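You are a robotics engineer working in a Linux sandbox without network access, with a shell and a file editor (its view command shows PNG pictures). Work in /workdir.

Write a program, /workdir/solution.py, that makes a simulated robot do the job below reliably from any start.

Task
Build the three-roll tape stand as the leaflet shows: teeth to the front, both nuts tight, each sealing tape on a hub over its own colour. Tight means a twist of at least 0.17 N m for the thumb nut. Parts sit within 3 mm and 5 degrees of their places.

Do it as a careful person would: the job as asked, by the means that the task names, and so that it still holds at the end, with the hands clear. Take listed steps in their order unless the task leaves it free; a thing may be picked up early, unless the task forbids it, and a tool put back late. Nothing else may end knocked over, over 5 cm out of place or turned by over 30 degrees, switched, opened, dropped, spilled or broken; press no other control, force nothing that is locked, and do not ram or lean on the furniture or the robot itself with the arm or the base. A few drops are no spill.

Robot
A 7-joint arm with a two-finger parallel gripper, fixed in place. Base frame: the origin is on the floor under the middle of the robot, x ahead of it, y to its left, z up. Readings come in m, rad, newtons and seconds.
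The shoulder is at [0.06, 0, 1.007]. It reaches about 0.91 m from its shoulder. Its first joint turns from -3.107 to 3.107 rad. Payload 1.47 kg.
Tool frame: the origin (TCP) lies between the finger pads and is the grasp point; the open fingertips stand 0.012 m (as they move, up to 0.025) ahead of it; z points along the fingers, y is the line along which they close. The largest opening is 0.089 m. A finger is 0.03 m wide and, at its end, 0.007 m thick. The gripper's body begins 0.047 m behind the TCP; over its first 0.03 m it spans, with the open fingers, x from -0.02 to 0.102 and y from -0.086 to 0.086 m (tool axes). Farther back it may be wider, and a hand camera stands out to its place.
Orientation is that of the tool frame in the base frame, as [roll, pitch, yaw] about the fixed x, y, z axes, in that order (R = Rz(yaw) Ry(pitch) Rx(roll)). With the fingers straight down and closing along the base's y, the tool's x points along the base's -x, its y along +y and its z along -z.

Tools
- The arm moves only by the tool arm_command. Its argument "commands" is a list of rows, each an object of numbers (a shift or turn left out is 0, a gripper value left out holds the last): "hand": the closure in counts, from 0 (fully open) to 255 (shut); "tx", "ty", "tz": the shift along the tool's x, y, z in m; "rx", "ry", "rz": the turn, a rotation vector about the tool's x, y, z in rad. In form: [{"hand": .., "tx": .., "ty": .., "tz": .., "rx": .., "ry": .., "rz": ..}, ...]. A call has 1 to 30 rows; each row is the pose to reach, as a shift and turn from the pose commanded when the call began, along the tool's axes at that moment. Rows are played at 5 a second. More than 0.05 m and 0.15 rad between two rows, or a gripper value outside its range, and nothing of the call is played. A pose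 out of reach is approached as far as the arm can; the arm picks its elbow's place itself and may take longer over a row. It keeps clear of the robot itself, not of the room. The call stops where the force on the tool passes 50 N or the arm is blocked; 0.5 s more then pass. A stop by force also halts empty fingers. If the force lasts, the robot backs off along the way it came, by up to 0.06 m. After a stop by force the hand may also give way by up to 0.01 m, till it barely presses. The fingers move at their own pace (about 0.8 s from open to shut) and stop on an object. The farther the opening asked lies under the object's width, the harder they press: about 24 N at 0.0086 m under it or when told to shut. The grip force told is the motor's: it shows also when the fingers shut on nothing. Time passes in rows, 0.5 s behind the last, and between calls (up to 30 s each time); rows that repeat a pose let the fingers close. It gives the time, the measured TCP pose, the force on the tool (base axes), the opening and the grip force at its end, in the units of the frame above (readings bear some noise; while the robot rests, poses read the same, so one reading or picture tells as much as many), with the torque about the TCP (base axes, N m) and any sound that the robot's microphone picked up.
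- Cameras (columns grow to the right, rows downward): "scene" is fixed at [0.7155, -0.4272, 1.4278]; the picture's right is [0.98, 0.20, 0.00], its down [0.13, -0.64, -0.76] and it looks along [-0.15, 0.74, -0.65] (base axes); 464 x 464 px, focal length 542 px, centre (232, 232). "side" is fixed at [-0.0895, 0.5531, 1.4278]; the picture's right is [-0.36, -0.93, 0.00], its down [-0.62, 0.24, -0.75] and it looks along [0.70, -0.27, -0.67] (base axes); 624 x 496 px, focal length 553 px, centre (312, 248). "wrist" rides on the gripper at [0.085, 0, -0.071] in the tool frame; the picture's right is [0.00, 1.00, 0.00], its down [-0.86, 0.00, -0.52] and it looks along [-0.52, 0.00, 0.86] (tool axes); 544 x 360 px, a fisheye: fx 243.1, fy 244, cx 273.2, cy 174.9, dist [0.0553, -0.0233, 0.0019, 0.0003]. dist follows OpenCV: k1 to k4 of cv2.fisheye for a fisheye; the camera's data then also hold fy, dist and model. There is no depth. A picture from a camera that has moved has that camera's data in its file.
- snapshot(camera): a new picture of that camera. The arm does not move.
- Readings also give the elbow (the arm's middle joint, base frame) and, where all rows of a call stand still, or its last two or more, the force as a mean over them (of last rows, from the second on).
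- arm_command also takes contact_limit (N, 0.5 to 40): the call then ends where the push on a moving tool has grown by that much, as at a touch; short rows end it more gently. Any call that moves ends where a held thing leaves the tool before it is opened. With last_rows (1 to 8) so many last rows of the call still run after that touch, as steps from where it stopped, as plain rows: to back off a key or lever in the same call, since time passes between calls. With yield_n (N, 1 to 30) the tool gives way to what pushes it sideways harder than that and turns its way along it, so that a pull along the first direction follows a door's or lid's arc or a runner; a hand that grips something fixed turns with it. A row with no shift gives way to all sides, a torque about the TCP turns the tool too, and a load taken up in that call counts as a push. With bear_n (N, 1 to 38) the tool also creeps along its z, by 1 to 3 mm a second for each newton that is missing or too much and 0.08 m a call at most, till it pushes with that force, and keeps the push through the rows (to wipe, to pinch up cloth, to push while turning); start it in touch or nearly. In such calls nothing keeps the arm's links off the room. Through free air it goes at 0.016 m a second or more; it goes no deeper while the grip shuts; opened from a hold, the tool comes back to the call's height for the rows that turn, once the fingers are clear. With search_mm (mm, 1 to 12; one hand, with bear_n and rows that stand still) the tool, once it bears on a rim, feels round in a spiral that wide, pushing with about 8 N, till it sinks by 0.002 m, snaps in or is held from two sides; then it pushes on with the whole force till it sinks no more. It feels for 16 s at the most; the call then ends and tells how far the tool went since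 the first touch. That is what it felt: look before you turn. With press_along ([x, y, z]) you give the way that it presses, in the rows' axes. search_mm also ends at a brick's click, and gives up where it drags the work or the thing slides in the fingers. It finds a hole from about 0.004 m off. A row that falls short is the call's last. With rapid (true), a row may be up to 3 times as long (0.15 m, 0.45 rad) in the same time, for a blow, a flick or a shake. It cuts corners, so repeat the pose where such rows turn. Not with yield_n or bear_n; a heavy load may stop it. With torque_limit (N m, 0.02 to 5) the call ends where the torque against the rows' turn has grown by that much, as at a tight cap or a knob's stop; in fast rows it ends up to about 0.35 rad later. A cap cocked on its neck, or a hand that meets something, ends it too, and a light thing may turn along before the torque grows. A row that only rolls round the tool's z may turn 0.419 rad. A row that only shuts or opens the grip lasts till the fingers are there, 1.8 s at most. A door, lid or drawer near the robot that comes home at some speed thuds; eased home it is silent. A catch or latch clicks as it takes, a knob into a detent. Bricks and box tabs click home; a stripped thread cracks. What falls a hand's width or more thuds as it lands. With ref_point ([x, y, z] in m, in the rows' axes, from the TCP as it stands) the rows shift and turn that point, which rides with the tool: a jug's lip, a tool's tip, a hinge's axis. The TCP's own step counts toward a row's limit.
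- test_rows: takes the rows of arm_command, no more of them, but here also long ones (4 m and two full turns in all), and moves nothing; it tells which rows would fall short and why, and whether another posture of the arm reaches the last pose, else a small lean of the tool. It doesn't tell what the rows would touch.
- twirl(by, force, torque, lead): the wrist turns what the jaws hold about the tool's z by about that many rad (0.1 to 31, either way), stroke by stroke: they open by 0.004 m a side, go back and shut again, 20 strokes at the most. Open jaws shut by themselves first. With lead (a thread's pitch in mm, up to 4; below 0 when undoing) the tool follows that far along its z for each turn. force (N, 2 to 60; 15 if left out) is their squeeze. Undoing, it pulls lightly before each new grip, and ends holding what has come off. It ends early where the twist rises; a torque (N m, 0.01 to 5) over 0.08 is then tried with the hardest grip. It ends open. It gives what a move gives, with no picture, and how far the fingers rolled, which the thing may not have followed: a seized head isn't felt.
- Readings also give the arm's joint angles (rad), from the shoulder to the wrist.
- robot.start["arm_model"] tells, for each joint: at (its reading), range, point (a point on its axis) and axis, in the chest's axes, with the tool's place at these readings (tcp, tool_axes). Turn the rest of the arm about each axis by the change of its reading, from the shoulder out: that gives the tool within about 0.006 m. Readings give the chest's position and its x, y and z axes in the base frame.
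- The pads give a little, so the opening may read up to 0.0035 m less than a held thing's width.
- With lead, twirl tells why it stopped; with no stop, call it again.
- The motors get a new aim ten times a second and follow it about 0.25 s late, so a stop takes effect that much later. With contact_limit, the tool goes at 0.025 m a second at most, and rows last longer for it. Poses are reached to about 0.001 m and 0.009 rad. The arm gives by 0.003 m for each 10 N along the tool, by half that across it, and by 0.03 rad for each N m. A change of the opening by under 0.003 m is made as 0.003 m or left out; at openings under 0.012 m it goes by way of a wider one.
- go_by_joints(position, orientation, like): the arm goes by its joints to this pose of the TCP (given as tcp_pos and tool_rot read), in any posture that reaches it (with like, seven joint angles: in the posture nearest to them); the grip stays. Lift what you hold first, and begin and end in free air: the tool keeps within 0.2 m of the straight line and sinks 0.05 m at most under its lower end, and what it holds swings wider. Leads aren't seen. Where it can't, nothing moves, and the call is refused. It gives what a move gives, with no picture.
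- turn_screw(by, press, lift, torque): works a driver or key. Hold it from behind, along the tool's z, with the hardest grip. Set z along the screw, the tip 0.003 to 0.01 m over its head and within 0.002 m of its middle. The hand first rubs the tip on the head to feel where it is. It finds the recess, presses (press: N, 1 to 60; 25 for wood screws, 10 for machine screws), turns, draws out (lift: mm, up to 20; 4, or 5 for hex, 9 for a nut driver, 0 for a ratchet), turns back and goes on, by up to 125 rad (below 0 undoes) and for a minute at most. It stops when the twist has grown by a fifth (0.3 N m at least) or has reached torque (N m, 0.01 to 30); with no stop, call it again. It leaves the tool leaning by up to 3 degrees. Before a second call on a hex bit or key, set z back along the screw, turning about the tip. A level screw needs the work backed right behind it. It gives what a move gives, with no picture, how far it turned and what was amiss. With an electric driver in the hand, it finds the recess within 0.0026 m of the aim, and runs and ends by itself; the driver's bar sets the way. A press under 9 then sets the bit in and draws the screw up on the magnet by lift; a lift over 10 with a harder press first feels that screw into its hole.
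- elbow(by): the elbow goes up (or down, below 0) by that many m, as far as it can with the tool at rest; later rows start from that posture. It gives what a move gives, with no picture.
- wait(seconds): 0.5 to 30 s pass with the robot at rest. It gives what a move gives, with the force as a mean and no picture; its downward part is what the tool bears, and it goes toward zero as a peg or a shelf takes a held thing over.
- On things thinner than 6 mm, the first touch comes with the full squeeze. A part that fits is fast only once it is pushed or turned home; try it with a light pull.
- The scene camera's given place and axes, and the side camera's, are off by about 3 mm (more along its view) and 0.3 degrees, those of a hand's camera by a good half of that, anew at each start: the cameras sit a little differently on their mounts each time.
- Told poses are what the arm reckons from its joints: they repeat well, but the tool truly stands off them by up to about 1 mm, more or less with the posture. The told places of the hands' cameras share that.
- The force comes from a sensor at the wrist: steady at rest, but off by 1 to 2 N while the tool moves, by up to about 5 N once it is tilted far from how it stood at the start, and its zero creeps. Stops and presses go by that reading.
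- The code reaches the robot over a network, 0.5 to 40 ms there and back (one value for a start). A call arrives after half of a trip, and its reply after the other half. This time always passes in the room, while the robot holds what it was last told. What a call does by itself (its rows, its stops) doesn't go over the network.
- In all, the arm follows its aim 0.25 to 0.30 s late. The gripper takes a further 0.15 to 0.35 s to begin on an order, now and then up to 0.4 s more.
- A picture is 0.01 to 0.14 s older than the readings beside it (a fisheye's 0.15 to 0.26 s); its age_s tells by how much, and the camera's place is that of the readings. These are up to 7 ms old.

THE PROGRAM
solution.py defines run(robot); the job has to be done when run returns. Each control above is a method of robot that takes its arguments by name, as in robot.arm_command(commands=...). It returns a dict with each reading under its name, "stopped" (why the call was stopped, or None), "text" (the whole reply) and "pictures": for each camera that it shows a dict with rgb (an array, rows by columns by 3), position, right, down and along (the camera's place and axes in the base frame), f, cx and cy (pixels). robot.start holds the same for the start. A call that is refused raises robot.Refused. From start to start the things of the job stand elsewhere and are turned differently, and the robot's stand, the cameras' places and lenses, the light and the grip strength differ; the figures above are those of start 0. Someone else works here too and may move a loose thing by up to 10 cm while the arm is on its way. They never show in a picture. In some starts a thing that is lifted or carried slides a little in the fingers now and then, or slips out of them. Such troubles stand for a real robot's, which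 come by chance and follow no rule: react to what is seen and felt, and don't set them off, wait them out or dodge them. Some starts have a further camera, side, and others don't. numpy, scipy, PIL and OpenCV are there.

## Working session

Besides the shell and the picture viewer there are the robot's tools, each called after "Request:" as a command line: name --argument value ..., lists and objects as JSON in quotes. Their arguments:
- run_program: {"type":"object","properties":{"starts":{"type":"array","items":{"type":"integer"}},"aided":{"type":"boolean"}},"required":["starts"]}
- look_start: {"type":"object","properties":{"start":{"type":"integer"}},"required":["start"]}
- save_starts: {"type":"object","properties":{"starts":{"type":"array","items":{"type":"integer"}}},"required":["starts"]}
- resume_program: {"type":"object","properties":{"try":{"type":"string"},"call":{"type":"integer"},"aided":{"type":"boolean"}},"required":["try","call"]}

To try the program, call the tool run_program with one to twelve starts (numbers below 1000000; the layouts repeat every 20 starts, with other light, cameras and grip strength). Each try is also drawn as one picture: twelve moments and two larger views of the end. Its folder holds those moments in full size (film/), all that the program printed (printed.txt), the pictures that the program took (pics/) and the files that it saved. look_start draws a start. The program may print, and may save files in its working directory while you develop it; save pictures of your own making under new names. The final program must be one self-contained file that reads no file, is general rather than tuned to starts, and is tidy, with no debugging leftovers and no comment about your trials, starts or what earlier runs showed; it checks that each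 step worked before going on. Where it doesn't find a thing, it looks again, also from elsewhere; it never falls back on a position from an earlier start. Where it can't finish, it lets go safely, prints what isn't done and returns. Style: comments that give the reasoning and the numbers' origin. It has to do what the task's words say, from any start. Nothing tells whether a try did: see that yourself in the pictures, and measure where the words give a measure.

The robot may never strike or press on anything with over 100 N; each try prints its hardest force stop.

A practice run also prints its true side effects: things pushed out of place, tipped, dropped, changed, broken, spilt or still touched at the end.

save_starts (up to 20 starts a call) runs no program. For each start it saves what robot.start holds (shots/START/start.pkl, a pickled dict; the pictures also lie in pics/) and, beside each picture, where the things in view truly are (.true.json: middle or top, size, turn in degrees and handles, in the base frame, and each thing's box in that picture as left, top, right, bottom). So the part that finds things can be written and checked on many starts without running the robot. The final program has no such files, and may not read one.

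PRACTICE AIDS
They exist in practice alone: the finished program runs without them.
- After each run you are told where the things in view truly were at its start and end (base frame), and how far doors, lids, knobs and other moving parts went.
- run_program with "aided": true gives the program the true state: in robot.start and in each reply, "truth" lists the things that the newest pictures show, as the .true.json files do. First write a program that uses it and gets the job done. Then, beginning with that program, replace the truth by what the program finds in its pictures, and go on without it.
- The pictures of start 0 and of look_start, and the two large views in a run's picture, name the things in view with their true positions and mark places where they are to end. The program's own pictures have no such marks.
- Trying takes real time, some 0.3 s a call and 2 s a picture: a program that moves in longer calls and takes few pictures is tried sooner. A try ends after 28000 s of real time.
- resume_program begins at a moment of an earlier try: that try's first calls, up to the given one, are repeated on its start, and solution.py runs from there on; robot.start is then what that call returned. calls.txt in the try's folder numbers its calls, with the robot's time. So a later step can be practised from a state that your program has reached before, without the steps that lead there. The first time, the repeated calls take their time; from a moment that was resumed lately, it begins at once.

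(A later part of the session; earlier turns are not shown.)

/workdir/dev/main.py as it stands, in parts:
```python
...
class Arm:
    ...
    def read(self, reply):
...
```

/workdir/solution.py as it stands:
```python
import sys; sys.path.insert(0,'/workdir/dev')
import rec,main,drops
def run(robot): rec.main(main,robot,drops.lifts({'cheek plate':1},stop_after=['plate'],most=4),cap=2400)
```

```bash
cd /workdir && wc -c src/*.py && head -c 29000 src/g_job.py
```

```text
 2595 src/a_head.py
14568 src/b_shapes.py
18065 src/c_vision.py
10287 src/d_arm.py
18200 src/e_job.py
 5877 src/f_grasps.py
30063 src/g_job.py
99655 total


# ---------------------------------------------------------------- picking and placing

DROP = 4  # from how high a part may be let fall onto the desk, where the pads would touch before it does


class Handler(Bench):
    def __init__(self, robot):
        super().__init__(robot)
        self.handling = handlings()
        self.grasp = None
        self.dice = np.random.default_rng(0)

    def room(self, tool, grasp, part):
        """How many mm the hand keeps from the desk and from all parts but this one."""
        hand = hand_shape(grasp.width, grasp.opening)
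        room = hand.span(tool)[0] - self.desk
        for shape, pose in self.others(part):
            if room > -1:
                room = min(room, separation(hand, tool, shape, pose))
        return room

    def roomy(self, part, poses, grasp, fall=0):
        """Those of the part's poses where the hand has room for this grasp, each with a cost for how tight it is."""
        for pose in poses:
            tool = pose @ grasp.pose
            # Leaning farther, the gripper's body lies on the desk. The closing line tilts most to let a part fall over.
            if tool[2, 2] < -np.cos(68 * DEG) and abs(tool[2, 1]) < np.sin((59 if fall else 46.5) * DEG):
                room = self.room(shift(z=fall) @ tool, grasp, part)
                if room > -1:  # the models are no finer than that
                    cost = max(10 - room, 0) / 20 + max(2 - room, 0) / 2 + 3 * abs(tool[2, 1])
                    yield cost + part.failures * self.dice.random(), pose  # not the same mistake again

    def easiest(self, part, poses, grasp, bound, fall=0):
        """Of the part's poses, the one where the grasp leaves the hand most room and the arm most ease."""
        best, least = None, bound
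        for cost, pose in sorted(self.roomy(part, poses, grasp, fall), key=lambda entry: entry[0]):
            if cost < least:
                tool = pose @ grasp.pose
                over = self.aloft(backed(tool, 65), part.shape.span(pose)[0] + 65)
                cost += self.arm.posture(over, [backed(tool, 65), tool], bound=least - cost)[1]
            if cost < least:
                best, least = pose, cost
        return best, least

    def handy(self, part, pose, grasps):
        """Whether one of the grasps could easily take the part after it was let go in this pose."""
        starts = [settled(part.shape, pose) @ alike for alike in part.shape.symmetries]
        return any(self.easiest(part, starts, grasp, 3.0)[0] is not None for grasp in grasps)

    def choose(self, part, grasps, ends, fall=0):
        """The best way to take the part where it lies and put it at one of the ends, or None."""
        starts = [part.pose @ alike for alike in part.shape.symmetries]
        best, least = None, 30.0
        for grasp in sorted(grasps, key=lambda grasp: grasp.cost):
            start, taking = self.easiest(part, starts, grasp, least - grasp.cost)
            if start is not None:
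                end, putting = self.easiest(part, ends, grasp, least - grasp.cost - taking, fall)
                if end is not None:
                    best, least = Way(grasp, start, end), grasp.cost + taking + putting
        return best

    def kit(self):
        """The outline round the base and the holders. What lies inside is sure to be desk."""
        things = [part for part in self.parts if part.shape in STANDING and part is not self.leaflet]
        return ConvexHull(np.vstack([place(part.pose, part.shape.corners)[:, :2] for part in things]))

    def places(self, part):
        """Lists of free poses to lay the part down in, the most useful attitude first."""
        if part.shape in (TAPE, ROLL):
            rails = [self.holder.pose @ pose for pose in RAIL_PLACES]
            yield [pose @ yaw @ flip for pose in rails if self.fits_in(part, shift(z=12) @ pose, 3)
                   for yaw in yaws(20) for flip in part.shape.flips]
        kit, spots = self.kit(), []
        for x, y in itertools.product(*map(np.arange, kit.min_bound, kit.max_bound, (20, 20))):
            reach = self.arm.reach(shift(x, y))
            if (kit.equations @ (x, y, 1)).max() < -30 and 300 < reach < 640:  # where the hand can lean any way
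                room = self.clearance([(x, y, self.desk + 3)], part)
                if room > 10:
                    spots.append((min(room, 80) - abs(reach - 450) / 10, shift(x, y, self.desk)))
        spots.sort(key=lambda entry: -entry[0])
        handling, cradle, onward = self.handling[part.shape], self.of(CRADLE)[0], []
        for rest in handling.rests:
            rest = shift(z=-part.shape.span(rest)[0]) @ rest
            poses = [cradle.pose @ shift(0, -5, 16) @ yaw @ rest for yaw in yaws(180) if part.shape is BAR]
            chosen, poses = [], [pose for pose in poses if self.fits_in(part, pose, 8, cradle)]
            for _, at in spots:
                if len(chosen) < 3 and all(apart(at, other) > 50 for other in chosen):
                    free = [pose for pose in (at @ yaw @ rest for yaw in yaws(30)) if self.fits_in(part, pose, 8)]
                    chosen, poses = chosen + [at] * bool(free), poses + free
            # Best are those from which it can be fitted, then those from which it can be turned to an earlier rest.
            for grasps in (handling.fitting, onward):
                yield [pose for pose in poses if self.handy(part, pose, grasps)]
            yield poses
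            onward += [grasp for grasp in handling.turning if any(self.roomy(part, poses, grasp, DROP))]

    def tool_for(self, pose):
        return pose @ inv(self.grip)

    def holds(self):
        """Whether the part is still between the fingers; if not, it counts as lost."""
        self.arm.rest()
        if self.held and self.arm.width < 0.35 * self.grasp.width:  # on the 8 mm rod they may read 4.5 mm
            self.held.pose = self.arm.pose @ self.grip
            self.held.lost, self.held = True, None
        return self.held is not None

    def regrip(self, view):
        """Refits the held part, which may have slid down between the pads and turned a little."""
        if not self.holds():
            raise Trouble("a part slipped out of the fingers")
        part, held = self.held, view.tool @ self.grip
        axes = view.tool @ turn(Y, np.arctan2(-view.tool[2, 0], -view.tool[2, 2]))  # z is the way down
        fits = []
        for slid in (0, 3, 6, 9, 12, 15):
            spread = (1, 1, 2, 0.005, 0.04, 0.01) if slid else (0.5, 1, 0.5, 0.005, 0.01, 0.01)
            pose, support = refine([view], part.shape, shift(*slid * axes[:3, 2]) @ held, spread,
                                   reaches=(4, 4, 2.5, 1.5, 1.5), axes=axes)
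            fits.append((support - (0.05 + 0.003 * slid if slid else 0), pose))  # a slide has to show clearly
        merit, pose = max(fits, key=lambda fit: fit[0])
        part.pose = pose if merit > 0.2 else held
        self.grip = inv(view.tool) @ part.pose

    def pick(self, part, way):
        arm, grasp = self.arm, way.grasp
        part.pose = way.start
        part.failures += 1
        self.go(backed(part.pose @ grasp.pose, 65), [part.pose @ grasp.pose], grasp.opening)
        first = self.look()
        self.track(part, [first], 5)
        arm.move(backed(part.pose @ grasp.pose, 28))
        second = self.look()
        self.track(part, [second], 3)
        self.track(part, [first, second])
        part.lost = True  # until the fingers have it
        if arm.feel(part.pose @ grasp.pose, 6) > 4:
            raise Trouble(f"the fingers met something at the {part.shape.name}")
        arm.jaws(0)
        if not -5 < arm.width - grasp.width < 3:  # the pads give by up to 3.5 mm
            if arm.width < 2 and part.failures > 1:
                part.decoys.append(part.pose)
            arm.jaws(grasp.opening)
            raise Trouble(f"the fingers missed the {part.shape.name}")
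        self.held, self.grasp, self.grip = part, grasp, inv(arm.pose) @ part.pose
        part.lost, part.failures, part.decoys = False, 0, []
        arm.move(backed(arm.aim, 15), 5)
        self.rise()
        self.regrip(self.look())

    def carry(self, end, above):
        """Brings the held part over its end pose."""
        last, goal = self.tool_for(end), self.tool_for(shift(z=above) @ end)
        if self.held.shape is ROLL and self.grip[2, 2] < -0.3:
            # The hub is loose in the roll, but with upright fingers its flange stays on top however the wrist spins.
            upright = spot(goal) @ turn(Z, heading(goal)) @ DOWN
            if self.arm.posture(self.aloft(upright), [goal, last])[1] < 30:
                self.rise()
                self.arm.travel(self.aloft(upright), [goal, last], self.aloft)
                return self.arm.move(goal)
        self.go(goal, [last])

    def let_go(self):
        part, arm = self.held, self.arm
        part.pose, part.lost = arm.pose @ self.grip, True  # until it has been seen at rest
        arm.jaws(self.grasp.width + self.handling[part.shape].release)
        self.held = None
        arm.move(backed(arm.aim, 20), 10)
        arm.move(shift(z=30) @ arm.aim)

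    def lay(self, end):
        self.carry(end, 25)
        self.regrip(self.look())
        self.arm.move(self.tool_for(shift(z=10) @ end), 10)
        self.arm.feel(self.tool_for(shift(z=-2) @ end), 3)
        part = self.held
        self.let_go()
        part.pose = settled(part.shape, end)

    def shunt(self, part):
        """Lays the part down in the open, in an attitude from which it can be fitted or turned further."""
        for ends in self.places(part):
            way = ends and self.choose(part, self.handling[part.shape].turning, ends, DROP)
            if way:
                self.pick(part, way)
                self.lay(way.end)
                return True
        return False

    def exits(self, part):
        """Level ways along which the part could slide, as headings and lengths; the most freeing first."""
        shape, others, kit, ways = part.shape, self.others(part), self.kit(), []
        flat = levelled(shape, part.pose)
        flat = shift(z=self.desk - shape.span(flat)[0]) @ flat

        def gaps(pose):
            return np.array([separation(shape, pose, other, at) for other, at in others])

        def outside(pose):
            return (kit.equations @ (*place(pose, shape.corners.mean(0))[:2], 1)).max()

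        least = gaps(part.pose).clip(max=0) - 2
        long = flat[:3, np.ptp(shape.corners, axis=0).argmax()]
        for angle in np.arange(0, 360, 10) * DEG:
            yaw = turn(Z, np.arctan2(long[1], long[0]) + angle)
            step = SAME
            for length in range(20, 181, 20):
                steps = (shift(*place(yaw, (20, aside, 0))) @ step for aside in (0, -3, 3))  # what it grazes guides it
                step = next((step for step in steps if (gaps(step @ part.pose) > least).all()), None)
                # The desk may end 35 mm outside the kit, so a part is never pushed farther out than 30.
                if step is None or outside(step @ flat) > max(outside(flat), 30):
                    break
                astray = max(outside(step @ flat) - 10, 0) + max(self.arm.reach(step @ flat) - 660, 0)
                askew = np.sin(2 * angle) ** 2  # pushed at a corner, it only swings aside
                cost = length / 10 + astray / 3 + 30 * askew - min(gaps(step @ flat).min(), 25)
                ways.append((cost + 10 * part.failures * self.dice.random(), yaw, length))
        return [way[1:] for way in sorted(ways, key=lambda way: way[0])]

    def stroke(self, part, yaw, length):
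        """The tool's first and last pose to push the part along that way with shut fingertips, or None."""
        hand, middle = hand_shape(0, 0), place(part.pose, part.shape.corners.mean(0))
        line = shift(*middle[:2], self.desk) @ yaw
        # The tips go just over the desk, a holder or the base; much over the part's middle they would ride over it.
        heights = [height for height in (3, 8, 17, 27, 40) if self.desk + height < middle[2] + 4]
        # Their flat side steers best, their edge fits into more gaps, and a leaning hand reaches farther.
        holds = [(0, 90), (0, 270), (0, 0), (0, 180), (30, 90), (30, 270), (30, 180)]
        for (lean, spin), height in itertools.product(holds, heights):
            tips = pinch(0, shift(z=height) @ turn(Z, spin * DEG), lean, 0, (15 - lean / 2, 0), 0)
            tools = {x: line @ shift(x) @ tips.pose for x in range(-140, 201, 5)}
            touch = next((x for x in range(-130, 1, 5) if separation(hand, tools[x], part.shape, part.pose) < -1), None)
            if touch is not None:
                first, last = tools[touch - 10], tools[touch + length]
                if (all(self.room(tools[x], tips, part) > 1 for x in range(touch - 10, touch + length + 1, 10))
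                        and self.arm.posture(self.aloft(first), [first, last], bound=10)[1] < 10):
                    return first, last
        return None

    def rake(self, part):
        """Pushes a part that no grasp can take out into the open."""
        arm = self.arm
        for yaw, length in self.exits(part)[:60]:
            stroke = self.stroke(part, yaw, length)
            if stroke:
                first, last = stroke
                self.go(shift(z=45) @ first, stroke, 0)
                part.lost, part.failures = True, part.failures + 1
                if arm.feel(first, 3) < 4:
                    pushed = max(length - arm.feel(last, 5), 0)
                    part.pose = shift(*pushed * yaw[:3, 0]) @ part.pose
                    arm.anchor()
                    arm.move(shift(*-4 * yaw[:3, 0]) @ arm.aim)
                arm.move(shift(z=45) @ arm.aim)
                return True
        return False

    def set_aside(self):
        """Lays down what the fingers hold, as it is held."""
        part = self.held
        grasp = self.grasp._replace(pose=inv(self.grip))
        for ends in self.places(part):
            end, _ = self.easiest(part, ends, grasp, 30.0, DROP)
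            if end is not None:
                return self.lay(end)
        self.arm.feel(shift(z=self.desk - part.shape.span(self.arm.pose @ self.grip)[0]) @ self.arm.pose)
        self.let_go()

    def offer(self, target, seat):
        """Lines the held part up over its seat by what the camera sees and lowers it. Tells if it got there."""
        arm, handling = self.arm, self.handling[self.held.shape]
        self.carry(target.pose @ seat, handling.looks[0])
        for height in handling.looks[1:]:
            view = self.look()
            self.regrip(view)
            self.track(target, [view], 2 if target is self.base else 4)
            arm.move(self.tool_for(shift(z=height) @ target.pose @ seat), 15)
        goal = self.tool_for(target.pose @ seat)
        arm.feel(shift(z=-1.5) @ goal)
        if not handling.fall and arm.pose[2, 3] - goal[2, 3] > 2 and self.holds():
            arm.play([arm.aim] * 3, bear_n=6, search_mm=3, press_along=(-arm.pose[2, :3]).tolist())
            arm.anchor()
        return arm.pose[2, 3] - goal[2, 3] < max(handling.fall, 2.5)

    def bring(self, parts, target, seats):
        """Takes one of the parts to one of the seats on the target or, if no grasp serves for that, a step nearer."""
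        strayed = [part for part in parts if part.strayed]
        in_the_way = [part for part in strayed if separation(part.shape, part.pose, target.shape, target.pose) < 20]
        for group, pushed in ((strayed, in_the_way), (parts, parts)):
            # A part that is caught in a slot only drags its holder along, so the others are pushed first.
            pushed = sorted(pushed, key=lambda part: part.failures - 3 * self.fits_in(part, part.pose, -3))
            if (any(self.transfer(part, target, seats) for part in group)
                    or any(map(self.shunt, group)) or any(map(self.rake, pushed))):
                return
        for part in parts:
            part.lost = True  # a fresh look may show more room
        raise Trouble(f"the {parts[0].shape.name} can't be taken where it lies")

    def transfer(self, part, target, seats):
        handling = self.handling[part.shape]
        way = seats and self.choose(part, handling.fitting, [target.pose @ seat for seat in seats], handling.fall or 2)
        if not way:
            return False
        seat = inv(target.pose) @ way.end
        self.pick(part, way)
        # A part can turn unseen about the fingers' closing line, so later tries aim beside the seat, across that line.
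        # For a roll the first of them goes to the left, away from where its flange catches on a plate.
        across = np.cross((seat @ way.grasp.pose)[:3, 1], Z)
        for aside in (0, 0, 1.7, -1.7, 3.4, -3.4):
            try:
                if self.offer(target, shift(*aside * across) @ seat):
                    break
            except Trouble:
                if not (target.lost and self.holds()):
                    raise
                self.find(target)
        else:
            for twin in self.of(part.shape):  # one of them may be in the seat already
                twin.lost = twin is not part and twin not in self.riders(self.base)
            raise Trouble(f"the {part.shape.name} doesn't go in")
        self.let_go()
        self.confirm(part, target, seat)
        return True

    def confirm(self, part, target, seat):
        """Looks whether the part sits; unless it clearly does, it stays lost, to be looked at from all round."""
        view = self.look()
        part.pose = target.pose @ seat
        self.track(target, [view])
        part.pose = target.pose @ seat
        self.stays(part, [view])


# ---------------------------------------------------------------- the job

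NUT_SEATS = [shift(x, STUD_Y, POST_TOP + 15) for x in (-STUD_X, STUD_X)]  # on the 8 mm bar
THREAD = 5.3  # a nut slips down its stud till this far over its seat; the pitch is 0.8 mm
# The flange goes to the right, with the tape and flange together centred in the bay.
ROLL_SEATS = [shift(x - 0.75, AXLE_Y, AXLE_Z) @ TIPPED for x in BAYS]

Step = namedtuple("Step", "name parts action")


class Job(Handler):
    def __init__(self, robot):
        super().__init__(robot)
        self.tapes = []      # from the left bay to the right
        self.inspected = False

    def match_colours(self, patches, views):
        """Pairs tapes and patches so that their hues agree best."""
        face = 22 * Shape.spokes(Z, 24) + 12 * Z
        tapes = self.of(TAPE)
        tints = {tape: unit(sum(view.tint(place(tape.pose, face)) for view in views)) for tape in tapes}
        self.tapes = max(itertools.permutations(tapes),
                         key=lambda order: sum(tints[tape] @ unit(patch) for tape, patch in zip(order, patches)))

    def draw_base(self):
        """Draws the base nearer if the wrist would have to go beyond 690 mm; it reaches 724."""
        arm, base = self.arm, self.base
        # The wrist is over the studs, and 135 mm to the right of a roll, for which the hand leans.
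        spots = [(x, STUD_Y, 0) for x in (-STUD_X, STUD_X)] + [(SLOTS[0], 0, 0), (BAYS[2] + 135, AXLE_Y, 0)]

        def farthest(pose):
            return np.linalg.norm((place(pose, spots) - arm.shoulder)[:, :2], axis=1).max()

        if farthest(base.pose) < 690 or self.riders(base):
            return False
        points = np.vstack([place(pose, shape.points) for shape, pose in self.others(base)])
        points[:, 2] = self.desk + 10

        def cost(step):
            pose = base.pose @ nudge(step)
            return (np.hypot(*step[:2]) + 100 * abs(step[5])
                    + 5 * max(35 - BASE.clearance(place(inv(pose), points)), 0))

        ticks = range(-120, 121, 15)
        steps = [(x, y, 0, 0, 0, yaw * DEG) for x in ticks for y in ticks for yaw in range(-45, 46, 15)]
        goal = base.pose @ nudge(min((step for step in steps if farthest(base.pose @ nudge(step)) < 680), key=cost))
        # The fingers go into the two middle slots and take the 29 mm between them.
        grasps = [pinch(lean / 20, shift(z=BASE_TOP) @ turn(Z, yaw * DEG), lean, 29, (15, 6 - lean / 4), 6)
                  for yaw in (90, -90) for lean in (0, 10)]
        way = self.choose(base, grasps, [goal])
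        if not way:
            raise Trouble("the base is out of reach")
        grasp = way.grasp.pose
        self.go(shift(z=70) @ base.pose @ grasp, [base.pose @ grasp, goal @ grasp], 35)
        self.track(base, [self.look()], 5)
        arm.move(shift(z=15) @ base.pose @ grasp)
        base.lost = True  # it twists in the fingers by several degrees, so it has to be found anew
        if arm.feel(base.pose @ grasp) > 3:
            raise Trouble("the fingers missed the base's slots")
        arm.jaws(0)
        try:
            # At 18 N the base is over the payload, so it slides on the desk; the arm lags under the drag.
            arm.move(goal @ grasp, 6, within=25)
        finally:
            arm.anchor()
            base.pose = arm.pose @ inv(grasp)
            base.pose = shift(*base.pose[:2, 3], self.desk) @ turn(Z, heading(base.pose))
            arm.jaws(35)
        arm.move(shift(z=70) @ arm.aim)
        return True

    def tighten(self, nut, seat):
        """Runs the nut down its thread, then turns on in steps till the wrist reads a clear excess of twist."""
        arm, base = self.arm, self.base

        def tool(yaw):
            # The fingertips stay just over the bar's blade, where they cover 5.5 mm of the seated nut.
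            return spot(base.pose @ seat) @ turn(Z, yaw) @ pinch(0, shift(z=7), 0, 24, (15, 5.5)).pose

        outward = arm.azimuth(nut.pose)
        yaw = outward + min(np.arange(-180, 180, 30) * DEG,
                            key=lambda angle: arm.posture(tool(outward + angle))[1] + abs(angle) / 3)
        self.go(shift(z=35) @ tool(yaw), [tool(yaw)], 36)
        view = self.look()
        self.track(base, [view])
        self.track(nut, [view])
        nut.lost = True
        if arm.feel(tool(yaw)) > 3:
            raise Trouble("the fingers met something at the thumb nut")
        for part in self.of(PLATE) + self.of(BAR):
            part.fast = True
        # Six turns seat the nut. The hand creeps up by as much as 1 mm a stroke, so it is set anew after each turn.
        for _ in range(12):
            arm.read(arm.robot.twirl(by=6.3, torque=0.2, lead=0.8))
            seated = "twist" in (arm.stopped or "")
            if arm.width < 30:
                arm.jaws(36)
            arm.anchor()
            arm.move(tool(heading(arm.pose)), 3)
            if seated:
                break
        twists = [0.0]
        if seated:
            zero = arm.torque[2]
            arm.jaws(0)
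            # The twist grows by about 0.03 N m a step and reads to 0.02; it dips if the pads ride over a
            # corner of the nut, and they slip near 0.35.
            while len(twists) < 17 and min(twists[-2:]) < 0.24:
                arm.play([arm.aim @ turn(Z, 0.025 * k) for k in (1, 2, 3)])
                twists.append(arm.torque[2] - zero)
        arm.jaws(34)
        arm.move(shift(z=45) @ arm.aim)
        nut.tight = max(twists) > 0.21  # the task's 0.17 N m and twice what the reading errs
        self.confirm(nut, base, seat)

    def fit_roll(self, tape, seat):
        """One move toward the tape's seat: onto the rails, then a hub into it, then both into the stand."""
        if tape.shape is ROLL:
            return self.bring([tape], self.base, [seat] if tape.pose[2, 2] > 0.9 else [])
        # Only on the rails, 25 mm high, has the hub's axle room under the tape.
        if abs(tape.pose[2, 2]) < 0.995 or abs(tape.pose[2, 3] - self.desk - 37) > 3:
            return self.bring([tape], self.holder, [])
        hubs = sorted(self.of(HUB), key=lambda hub: apart(hub.pose, tape.pose))
        lost = next((hub for hub in hubs if hub.lost), None)
        if lost:
            self.find_tape(tape)
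            return tape.shape is TAPE and self.find(lost)
        tape.pose = spot(tape.pose)
        self.bring(hubs, tape, yaws(20))
        for hub in hubs:
            if not hub.lost and sits(HUB, hub.pose, tape.pose):
                self.parts.remove(hub)
                tape.shape = ROLL

    def find_tape(self, tape):
        """Finds a tape and, if a hub is missing, sees whether that is in it."""
        last = tape.pose
        if tape.shape is ROLL:
            self.parts.append(Part(HUB, last, lost=True))
        tape.shape = TAPE
        views = self.find(tape)
        hub = next((hub for hub in reversed(self.of(HUB)) if hub.lost), None)

        def support(shape, pose):
            return refine(views, shape, pose, (0.5, 0.5, 0.5, 0.01, 0.01, 0.01), self.others(tape), (2.5, 1.5))[1]

        # A flange hides the core's edge and adds its own. On a level top it stands 8 mm proud.
        fits = [(max(support(roll_shape(proud), pose) for proud in (0, 4, 8)) + 0.02 * pose[:3, 2] @ last[:3, 2], pose)
                for pose in (tape.pose, tape.pose @ DOWN) if pose[2, 2] > -0.3]
        merit, pose = max(fits, key=lambda fit: fit[0])
        # The faces of a tape on its rim may not show; it keeps its hub till it is seen lying flat without one.
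        if hub and merit + 0.1 * (pose[2, 2] < 0.5) > support(TAPE, tape.pose):
            self.parts.remove(hub)
            tape.shape, tape.pose = ROLL, spun(ROLL, pose)
        elif hub and apart(hub.pose, last) < 1:
            hub.pose = tape.pose

    def inspect(self):
        """Looks the stand over from all round; what doesn't show where it should counts as lost."""
        views = self.circle(self.base.pose, 140)
        self.track(self.base, views)
        for part in self.riders(self.base):
            self.stays(part, views)
        self.inspected = True

    def sitting(self, shape, seat):
        return next((part for part in self.of(shape)
                     if not part.lost and sits(shape, part.pose, self.base.pose @ seat)), None)

    def on_stud(self, seat):
        """The nut on this seat's stud and its height over the seat. It may be on the thread, so it is never pulled."""
        for nut in self.of(NUT):
            x, y, height = place(inv(self.base.pose @ seat), nut.pose[:3, 3])
            if not nut.lost and np.hypot(x, y) < 6 and -5 < height < THREAD + 4:
                return nut, height
        return None, 0

    def progress(self):
        """The leaflet's steps that aren't done, in order; and the parts that are in their seats."""
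        steps, seated = [], []

        def fit(shape, seats):
            free = [part for part in self.of(shape) if part not in seated]
            self.bring(free, self.base, seats)

        rod_seats = [shift(0, ROD_Y, ROD_Z) @ yaw @ TIPPED for yaw in yaws(180)]
        for shape, seats in [*((PLATE, [shift(x, 0, SLOT_FLOOR)]) for x in SLOTS),
                             (ROD, rod_seats), (BAR, [shift(0, STUD_Y, POST_TOP)])]:
            seated.append(self.sitting(shape, seats[0]))
            if not seated[-1]:
                steps.append(Step(f"fitting a {shape.name}", self.of(shape), functools.partial(fit, shape, seats)))
        for seat in NUT_SEATS:
            nut, height = self.on_stud(seat)
            seated.append(nut)
            if not nut:
                seats = [shift(z=THREAD) @ seat @ yaw for yaw in yaws(30)]
                steps.append(Step("fitting a thumb nut", self.of(NUT), functools.partial(fit, NUT, seats)))
            elif not nut.tight or height > 2.5:
                steps.append(Step("tightening a thumb nut", [], functools.partial(self.tighten, nut, seat)))
        for tape, seat in zip(self.tapes, ROLL_SEATS):
            if tape is self.sitting(ROLL, seat):
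                seated.append(tape)
            else:
                steps.append(Step("fitting a roll of tape", [tape], functools.partial(self.fit_roll, tape, seat)))
        return steps, seated

    def advance(self):
        """Makes one move toward the finished stand. Returns False once there is none left."""
        if self.holds():
            self.set_aside()
        # A hub may be hidden under its tape, so it is searched for only once that is on the rails.
        lost = next((part for part in self.parts if part.lost and part.shape is not HUB), None)
        steps, seated = self.progress()
        if lost in self.tapes:
            self.find_tape(lost)
        elif lost:
            self.find(lost)
        elif steps:
            self.inspected = False
            litter = [part for part in self.riders(self.base) if part not in seated + steps[0].parts]
            # Only on the desk does a nut's height tell for sure which way up it lies.
            litter += [nut for nut in self.of(NUT) if nut not in seated and NUT.span(nut.pose)[0] > self.desk + 5]
            if not self.draw_base() and not any(map(self.shunt, litter)):
                steps[0].act
```

```bash
cd /workdir && tail -c 1200 src/g_job.py; cat dev/drops.py; cat dev/ends.py; cat dev/ev2.sh; cat dev/sheet.py
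```

```text
span(nut.pose)[0] > self.desk + 5]
            if not self.draw_base() and not any(map(self.shunt, litter)):
                steps[0].action()
        elif self.inspected:
            return False
        else:
            self.inspect()
        return True

    def build(self):
        self.match_colours(*self.survey())
        troubles = 0
        for _ in range(150):  # 18 moves if all goes well
            try:
                if not self.advance():
                    return
            except (Trouble, self.arm.robot.Refused) as trouble:
                print(f"Trying again: {trouble}")
                troubles += 1
                if troubles > 25:
                    break


def run(robot):
    job = Job(robot)
    try:
        job.build()
    except (Trouble, robot.Refused) as trouble:
        print(f"Giving up: {trouble}")
    try:
        if job.holds():
            job.set_aside()
        job.rise()
    except (Trouble, robot.Refused) as trouble:
        print(f"The hand could not be cleared: {trouble}")
    left = [step.name for step in job.progress()[0]] if job.tapes else ["everything"]
    print("Not done: " + ", ".join(left) if left else "The tape stand is built.")
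"""Development harness: opens the fingers on the way now and then, to practise the recoveries."""
import numpy as np,time,os
def make(chances,stop_after=None,skip_nuts=False,most=4,tilt=False):
    def hook(M,say):
        rng=np.random.default_rng(int(time.time()*1000)%2**31+os.getpid());done=[]
        carry=M.Handler.carry
        def c(s,end,above):
            p=s.held;a=s.arm
            if p not in done and len(done)<most and M.apart(end,p.pose)>60 and rng.random()<chances.get(p.shape.name,0):
                done.append(p);f=rng.uniform(0,1.1);goal=s.aloft(s.tool_for(M.shift(z=above)@end))
                def at(f):
                    f=min(f,1);g=M.gap(a.pose,goal);P=a.pose@M.nudge(g*f);P[:3,3]=a.pose[:3,3]+f*(goal[:3,3]-a.pose[:3,3]);return s.aloft(P)
                P,Q=at(f),at(f+rng.uniform(0,90)/M.apart(a.pose,goal))
                if tilt: P=s.aloft(M.spot(P)@M.turn(M.Z,M.heading(P))@M.DOWN@M.turn(M.Y,rng.uniform(-.3,.8))@M.turn(M.X,rng.uniform(-.6,.6)))
                try:
                    s.go(P)
                except M.Trouble as e:
                    say('harness',e);return carry(s,end,above)
                a.jaws(min(s.grasp.width+25,89));a.rest();a.jaws(0)
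                say('DROP',p.shape.name,'f %.2f'%f,(a.pose@s.grip)[:3,3].round())
                try: s.go(Q)
                except M.Trouble: pass
                raise M.Trouble('dropped on purpose')
            return carry(s,end,above)
        M.Handler.carry=c
        progress=M.Job.progress
        def m(s):
            L,S=progress(s)
            if skip_nuts: L=[x for x in L if 'nut' not in x.name]
            if stop_after: L=[x for x in L if any(n in x.name for n in stop_after)]
            return L,S
        M.Job.progress=m
    return hook
def resumed(runs,then=None,moves=150):
    """Takes the job's state from the log of the try that is being resumed."""
    import glob,pickle,rec
    def hook(M,say):
        init=M.Job.__init__;found={}
        def i(s,robot):
            now=robot.start
            for f in [f for r in runs for f in glob.glob(f'/workdir/runs/{r}*/log.pkl')]:
                L=pickle.load(open(f,'rb'))
                k=[n for n,c in enumerate(L['calls']) if abs(c[2].get('t',-9)-now['t'])<40 and np.allclose(c[2]['tcp_pos'],now['tcp_pos'],atol=4e-4)]
                S=[st for st in L['states'] if any(0<=st['call']-n-1<=2 for n in k)]
                if S: break
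            st=S[0];n=int(f.split('start')[1].split('/')[0].split('_')[0]);say('resuming',f,st['call'])
            first=L.get('start') or pickle.load(open(f'/workdir/shots/{n%20}/start.pkl','rb'))
            robot.start=dict(first);init(s,robot);s.arm.read(now);rec.LOG['start']={k:v for k,v in first.items() if k!='pictures'}
            SH={x.name:x for x in vars(M).values() if isinstance(x,M.Shape)}
            s.parts=[M.Part(SH[a],p.copy(),l) for a,p,l in st['parts']]
            for p,d in zip(s.parts,st.get('more',[])): vars(p).update(d)
            if 'more' not in st:
                for p in s.parts: p.strayed=p.shape is M.PLATE and abs(p.pose[2,2])<.99
            s.base=s.of(M.BASE)[0];s.leaflet=(s.of(M.LEAFLET)+[None])[0];s.holder=s.of(M.HOLDER)[0];s.desk=st['desk'];s.arm.mount[:]=st['mount']
            s.tapes=[s.parts[k] for k in st['tapes']] if 'tapes' in st else s.of(M.TAPE)
            s.panorama=[M.View(d['picture'],d['tool'],d['width'],s.arm.mount) for d in L['views'][:3]]
        M.Job.__init__=i
        M.Job.survey=lambda s:(0,0);M.Job.match_colours=lambda s,a,b:None
        adv=M.Job.advance;count=[0]
        def a(s):
            count[0]+=1;return count[0]<=moves and adv(s)
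        M.Job.advance=a
        if then: then(M,say)
    return hook
def lifts(chances,stop_after=None,most=3,skip_nuts=False):
    """Lets go during the lift that follows a grip."""
    def hook(M,say):
        make({},stop_after,skip_nuts)(M,say)
        rng=np.random.default_rng(int(time.time()*1000)%2**31+os.getpid());done=[];pick=M.Handler.pick;rise=M.Bench.rise;armed=[]
        def p(s,part,way):
            armed[:]=[part] if part not in done and len(done)<most and rng.random()<chances.get(part.shape.name,0) else []
            try: return pick(s,part,way)
            finally: armed.clear()
        def r(s):
            if armed and s.held is armed[0]:
                done.append(armed.pop());a=s.arm;h=rng.uniform(15,75)
                a.move(M.shift(*rng.normal(0,1.0,2),h)@a.aim@M.turn(M.X,rng.normal(0,.03)))
                a.jaws(s.grasp.width+6);a.rest();a.jaws(0);say('DROP',s.held.shape.name,'h %.0f'%(h+15))
                rise(s);raise M.Trouble('dropped on purpose')
            rise(s)
        M.Handler.pick=p;M.Bench.rise=r
    return hook
"""rows: start | base x y yaw | 4 plates x y yaw | 3 (tape x y yaw, hub x y yaw) | rod | bar | 2 nuts x y"""
import sys,numpy as np
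for line in sys.stdin:
    if not line.strip(): continue
    n,*f=line.split('|');f=[np.array(x.split(),float) for x in f]
    bx,by,ba=f[0];c,s=np.cos(np.radians(ba)),np.sin(np.radians(ba))
    loc=lambda x,y:np.array([c*(x-bx)+s*(y-by),-s*(x-bx)+c*(y-by)])
    ang=lambda a,m:abs((a-ba+m/2)%m-m/2)
    e=[];A=[]
    for x,y,a in f[1].reshape(-1,3): p=loc(x,y);e.append(min(np.hypot(p[0]-k,p[1]) for k in(-63,-21,21,63)));A.append(ang(a,360))
    for (x,y,a),k in zip(f[2].reshape(-1,3),(-42,0,42)): p=loc(x,y);e.append(np.hypot(p[0]-k+.75,p[1]-24));A.append(ang(a+90,180))
    for x,y,a in f[3].reshape(-1,3): p=loc(x,y);e.append(min(np.hypot(p[0]-k+.75,p[1]-24) for k in(-42,0,42)));A.append(ang(a+90,180))
    x,y,a=f[4];p=loc(x,y);e.append(np.hypot(p[0],p[1]+22));A.append(ang(a,180))
    x,y,a=f[5];p=loc(x,y);e.append(np.hypot(p[0],p[1]+50));A.append(ang(a,360))
    for x,y in f[6].reshape(-1,2): p=loc(x,y);e.append(np.hypot(abs(p[0])-88,p[1]+50))
    print(n,'worst mm %.1f deg %.0f'%(max(e),max(A)),np.round(e,1))
#!/bin/sh
# ev2.sh RUN firstcall [n] [width]: the events from that call on, with real seconds
grep -vE "refit.*[0-9] $|  best |  stays |  feel left [0-3]\.|  offer True|  held .*[0-9] $|ADVANCE|dropped on purpose" /workdir/runs/$1*/log.txt | awk -v c=$2 '/^\[/{n=substr($1,2)+0} n>=c' | sed -E 's/\[([0-9]+) v([0-9]+) ([0-9]+)s\]/\1 v\2 \3s/; s/\. / /g; s/\.\]/]/g; s/ +/ /g; s/-0\.0/0/g; s/([0-9])\.0([],])/\1\2/g' | uniq | cut -c1-${4:-125} | head -n ${3:-30}
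from PIL import Image,ImageDraw
import glob,os,sys
r,out=sys.argv[1:3];a,b=map(int,sys.argv[3:5]) if len(sys.argv)>3 else (0,999)
f=sorted(glob.glob(f'runs/{r}/pics/*wrist*.png'),key=lambda p:int(os.path.basename(p).split('_')[0]))[a:b]
w,h,c=(160,120,11) if len(f)>40 else (290,218,6)
W=Image.new('RGB',(w*c,h*((len(f)+c-1)//c)))
for i,p in enumerate(f):
    im=Image.open(p).convert('RGB').crop((52,0,492,330)).resize((w,h),Image.LANCZOS);ImageDraw.Draw(im).text((2,2),str(i+a),fill='yellow');W.paste(im,((i%c)*w,(i//c)*h))
W.save(out)
```

```bash
cd /workdir && cp dev/main.py solution.py && cp dev/main.py old/v3.py && python -c "import ast,sys;ast.parse(open('solution.py').read())" && (python -m pyflakes solution.py 2>/dev/null; grep -nE "open\(|pickle|truth|import os|import sys" solution.py)
```

```text
(no output)
```

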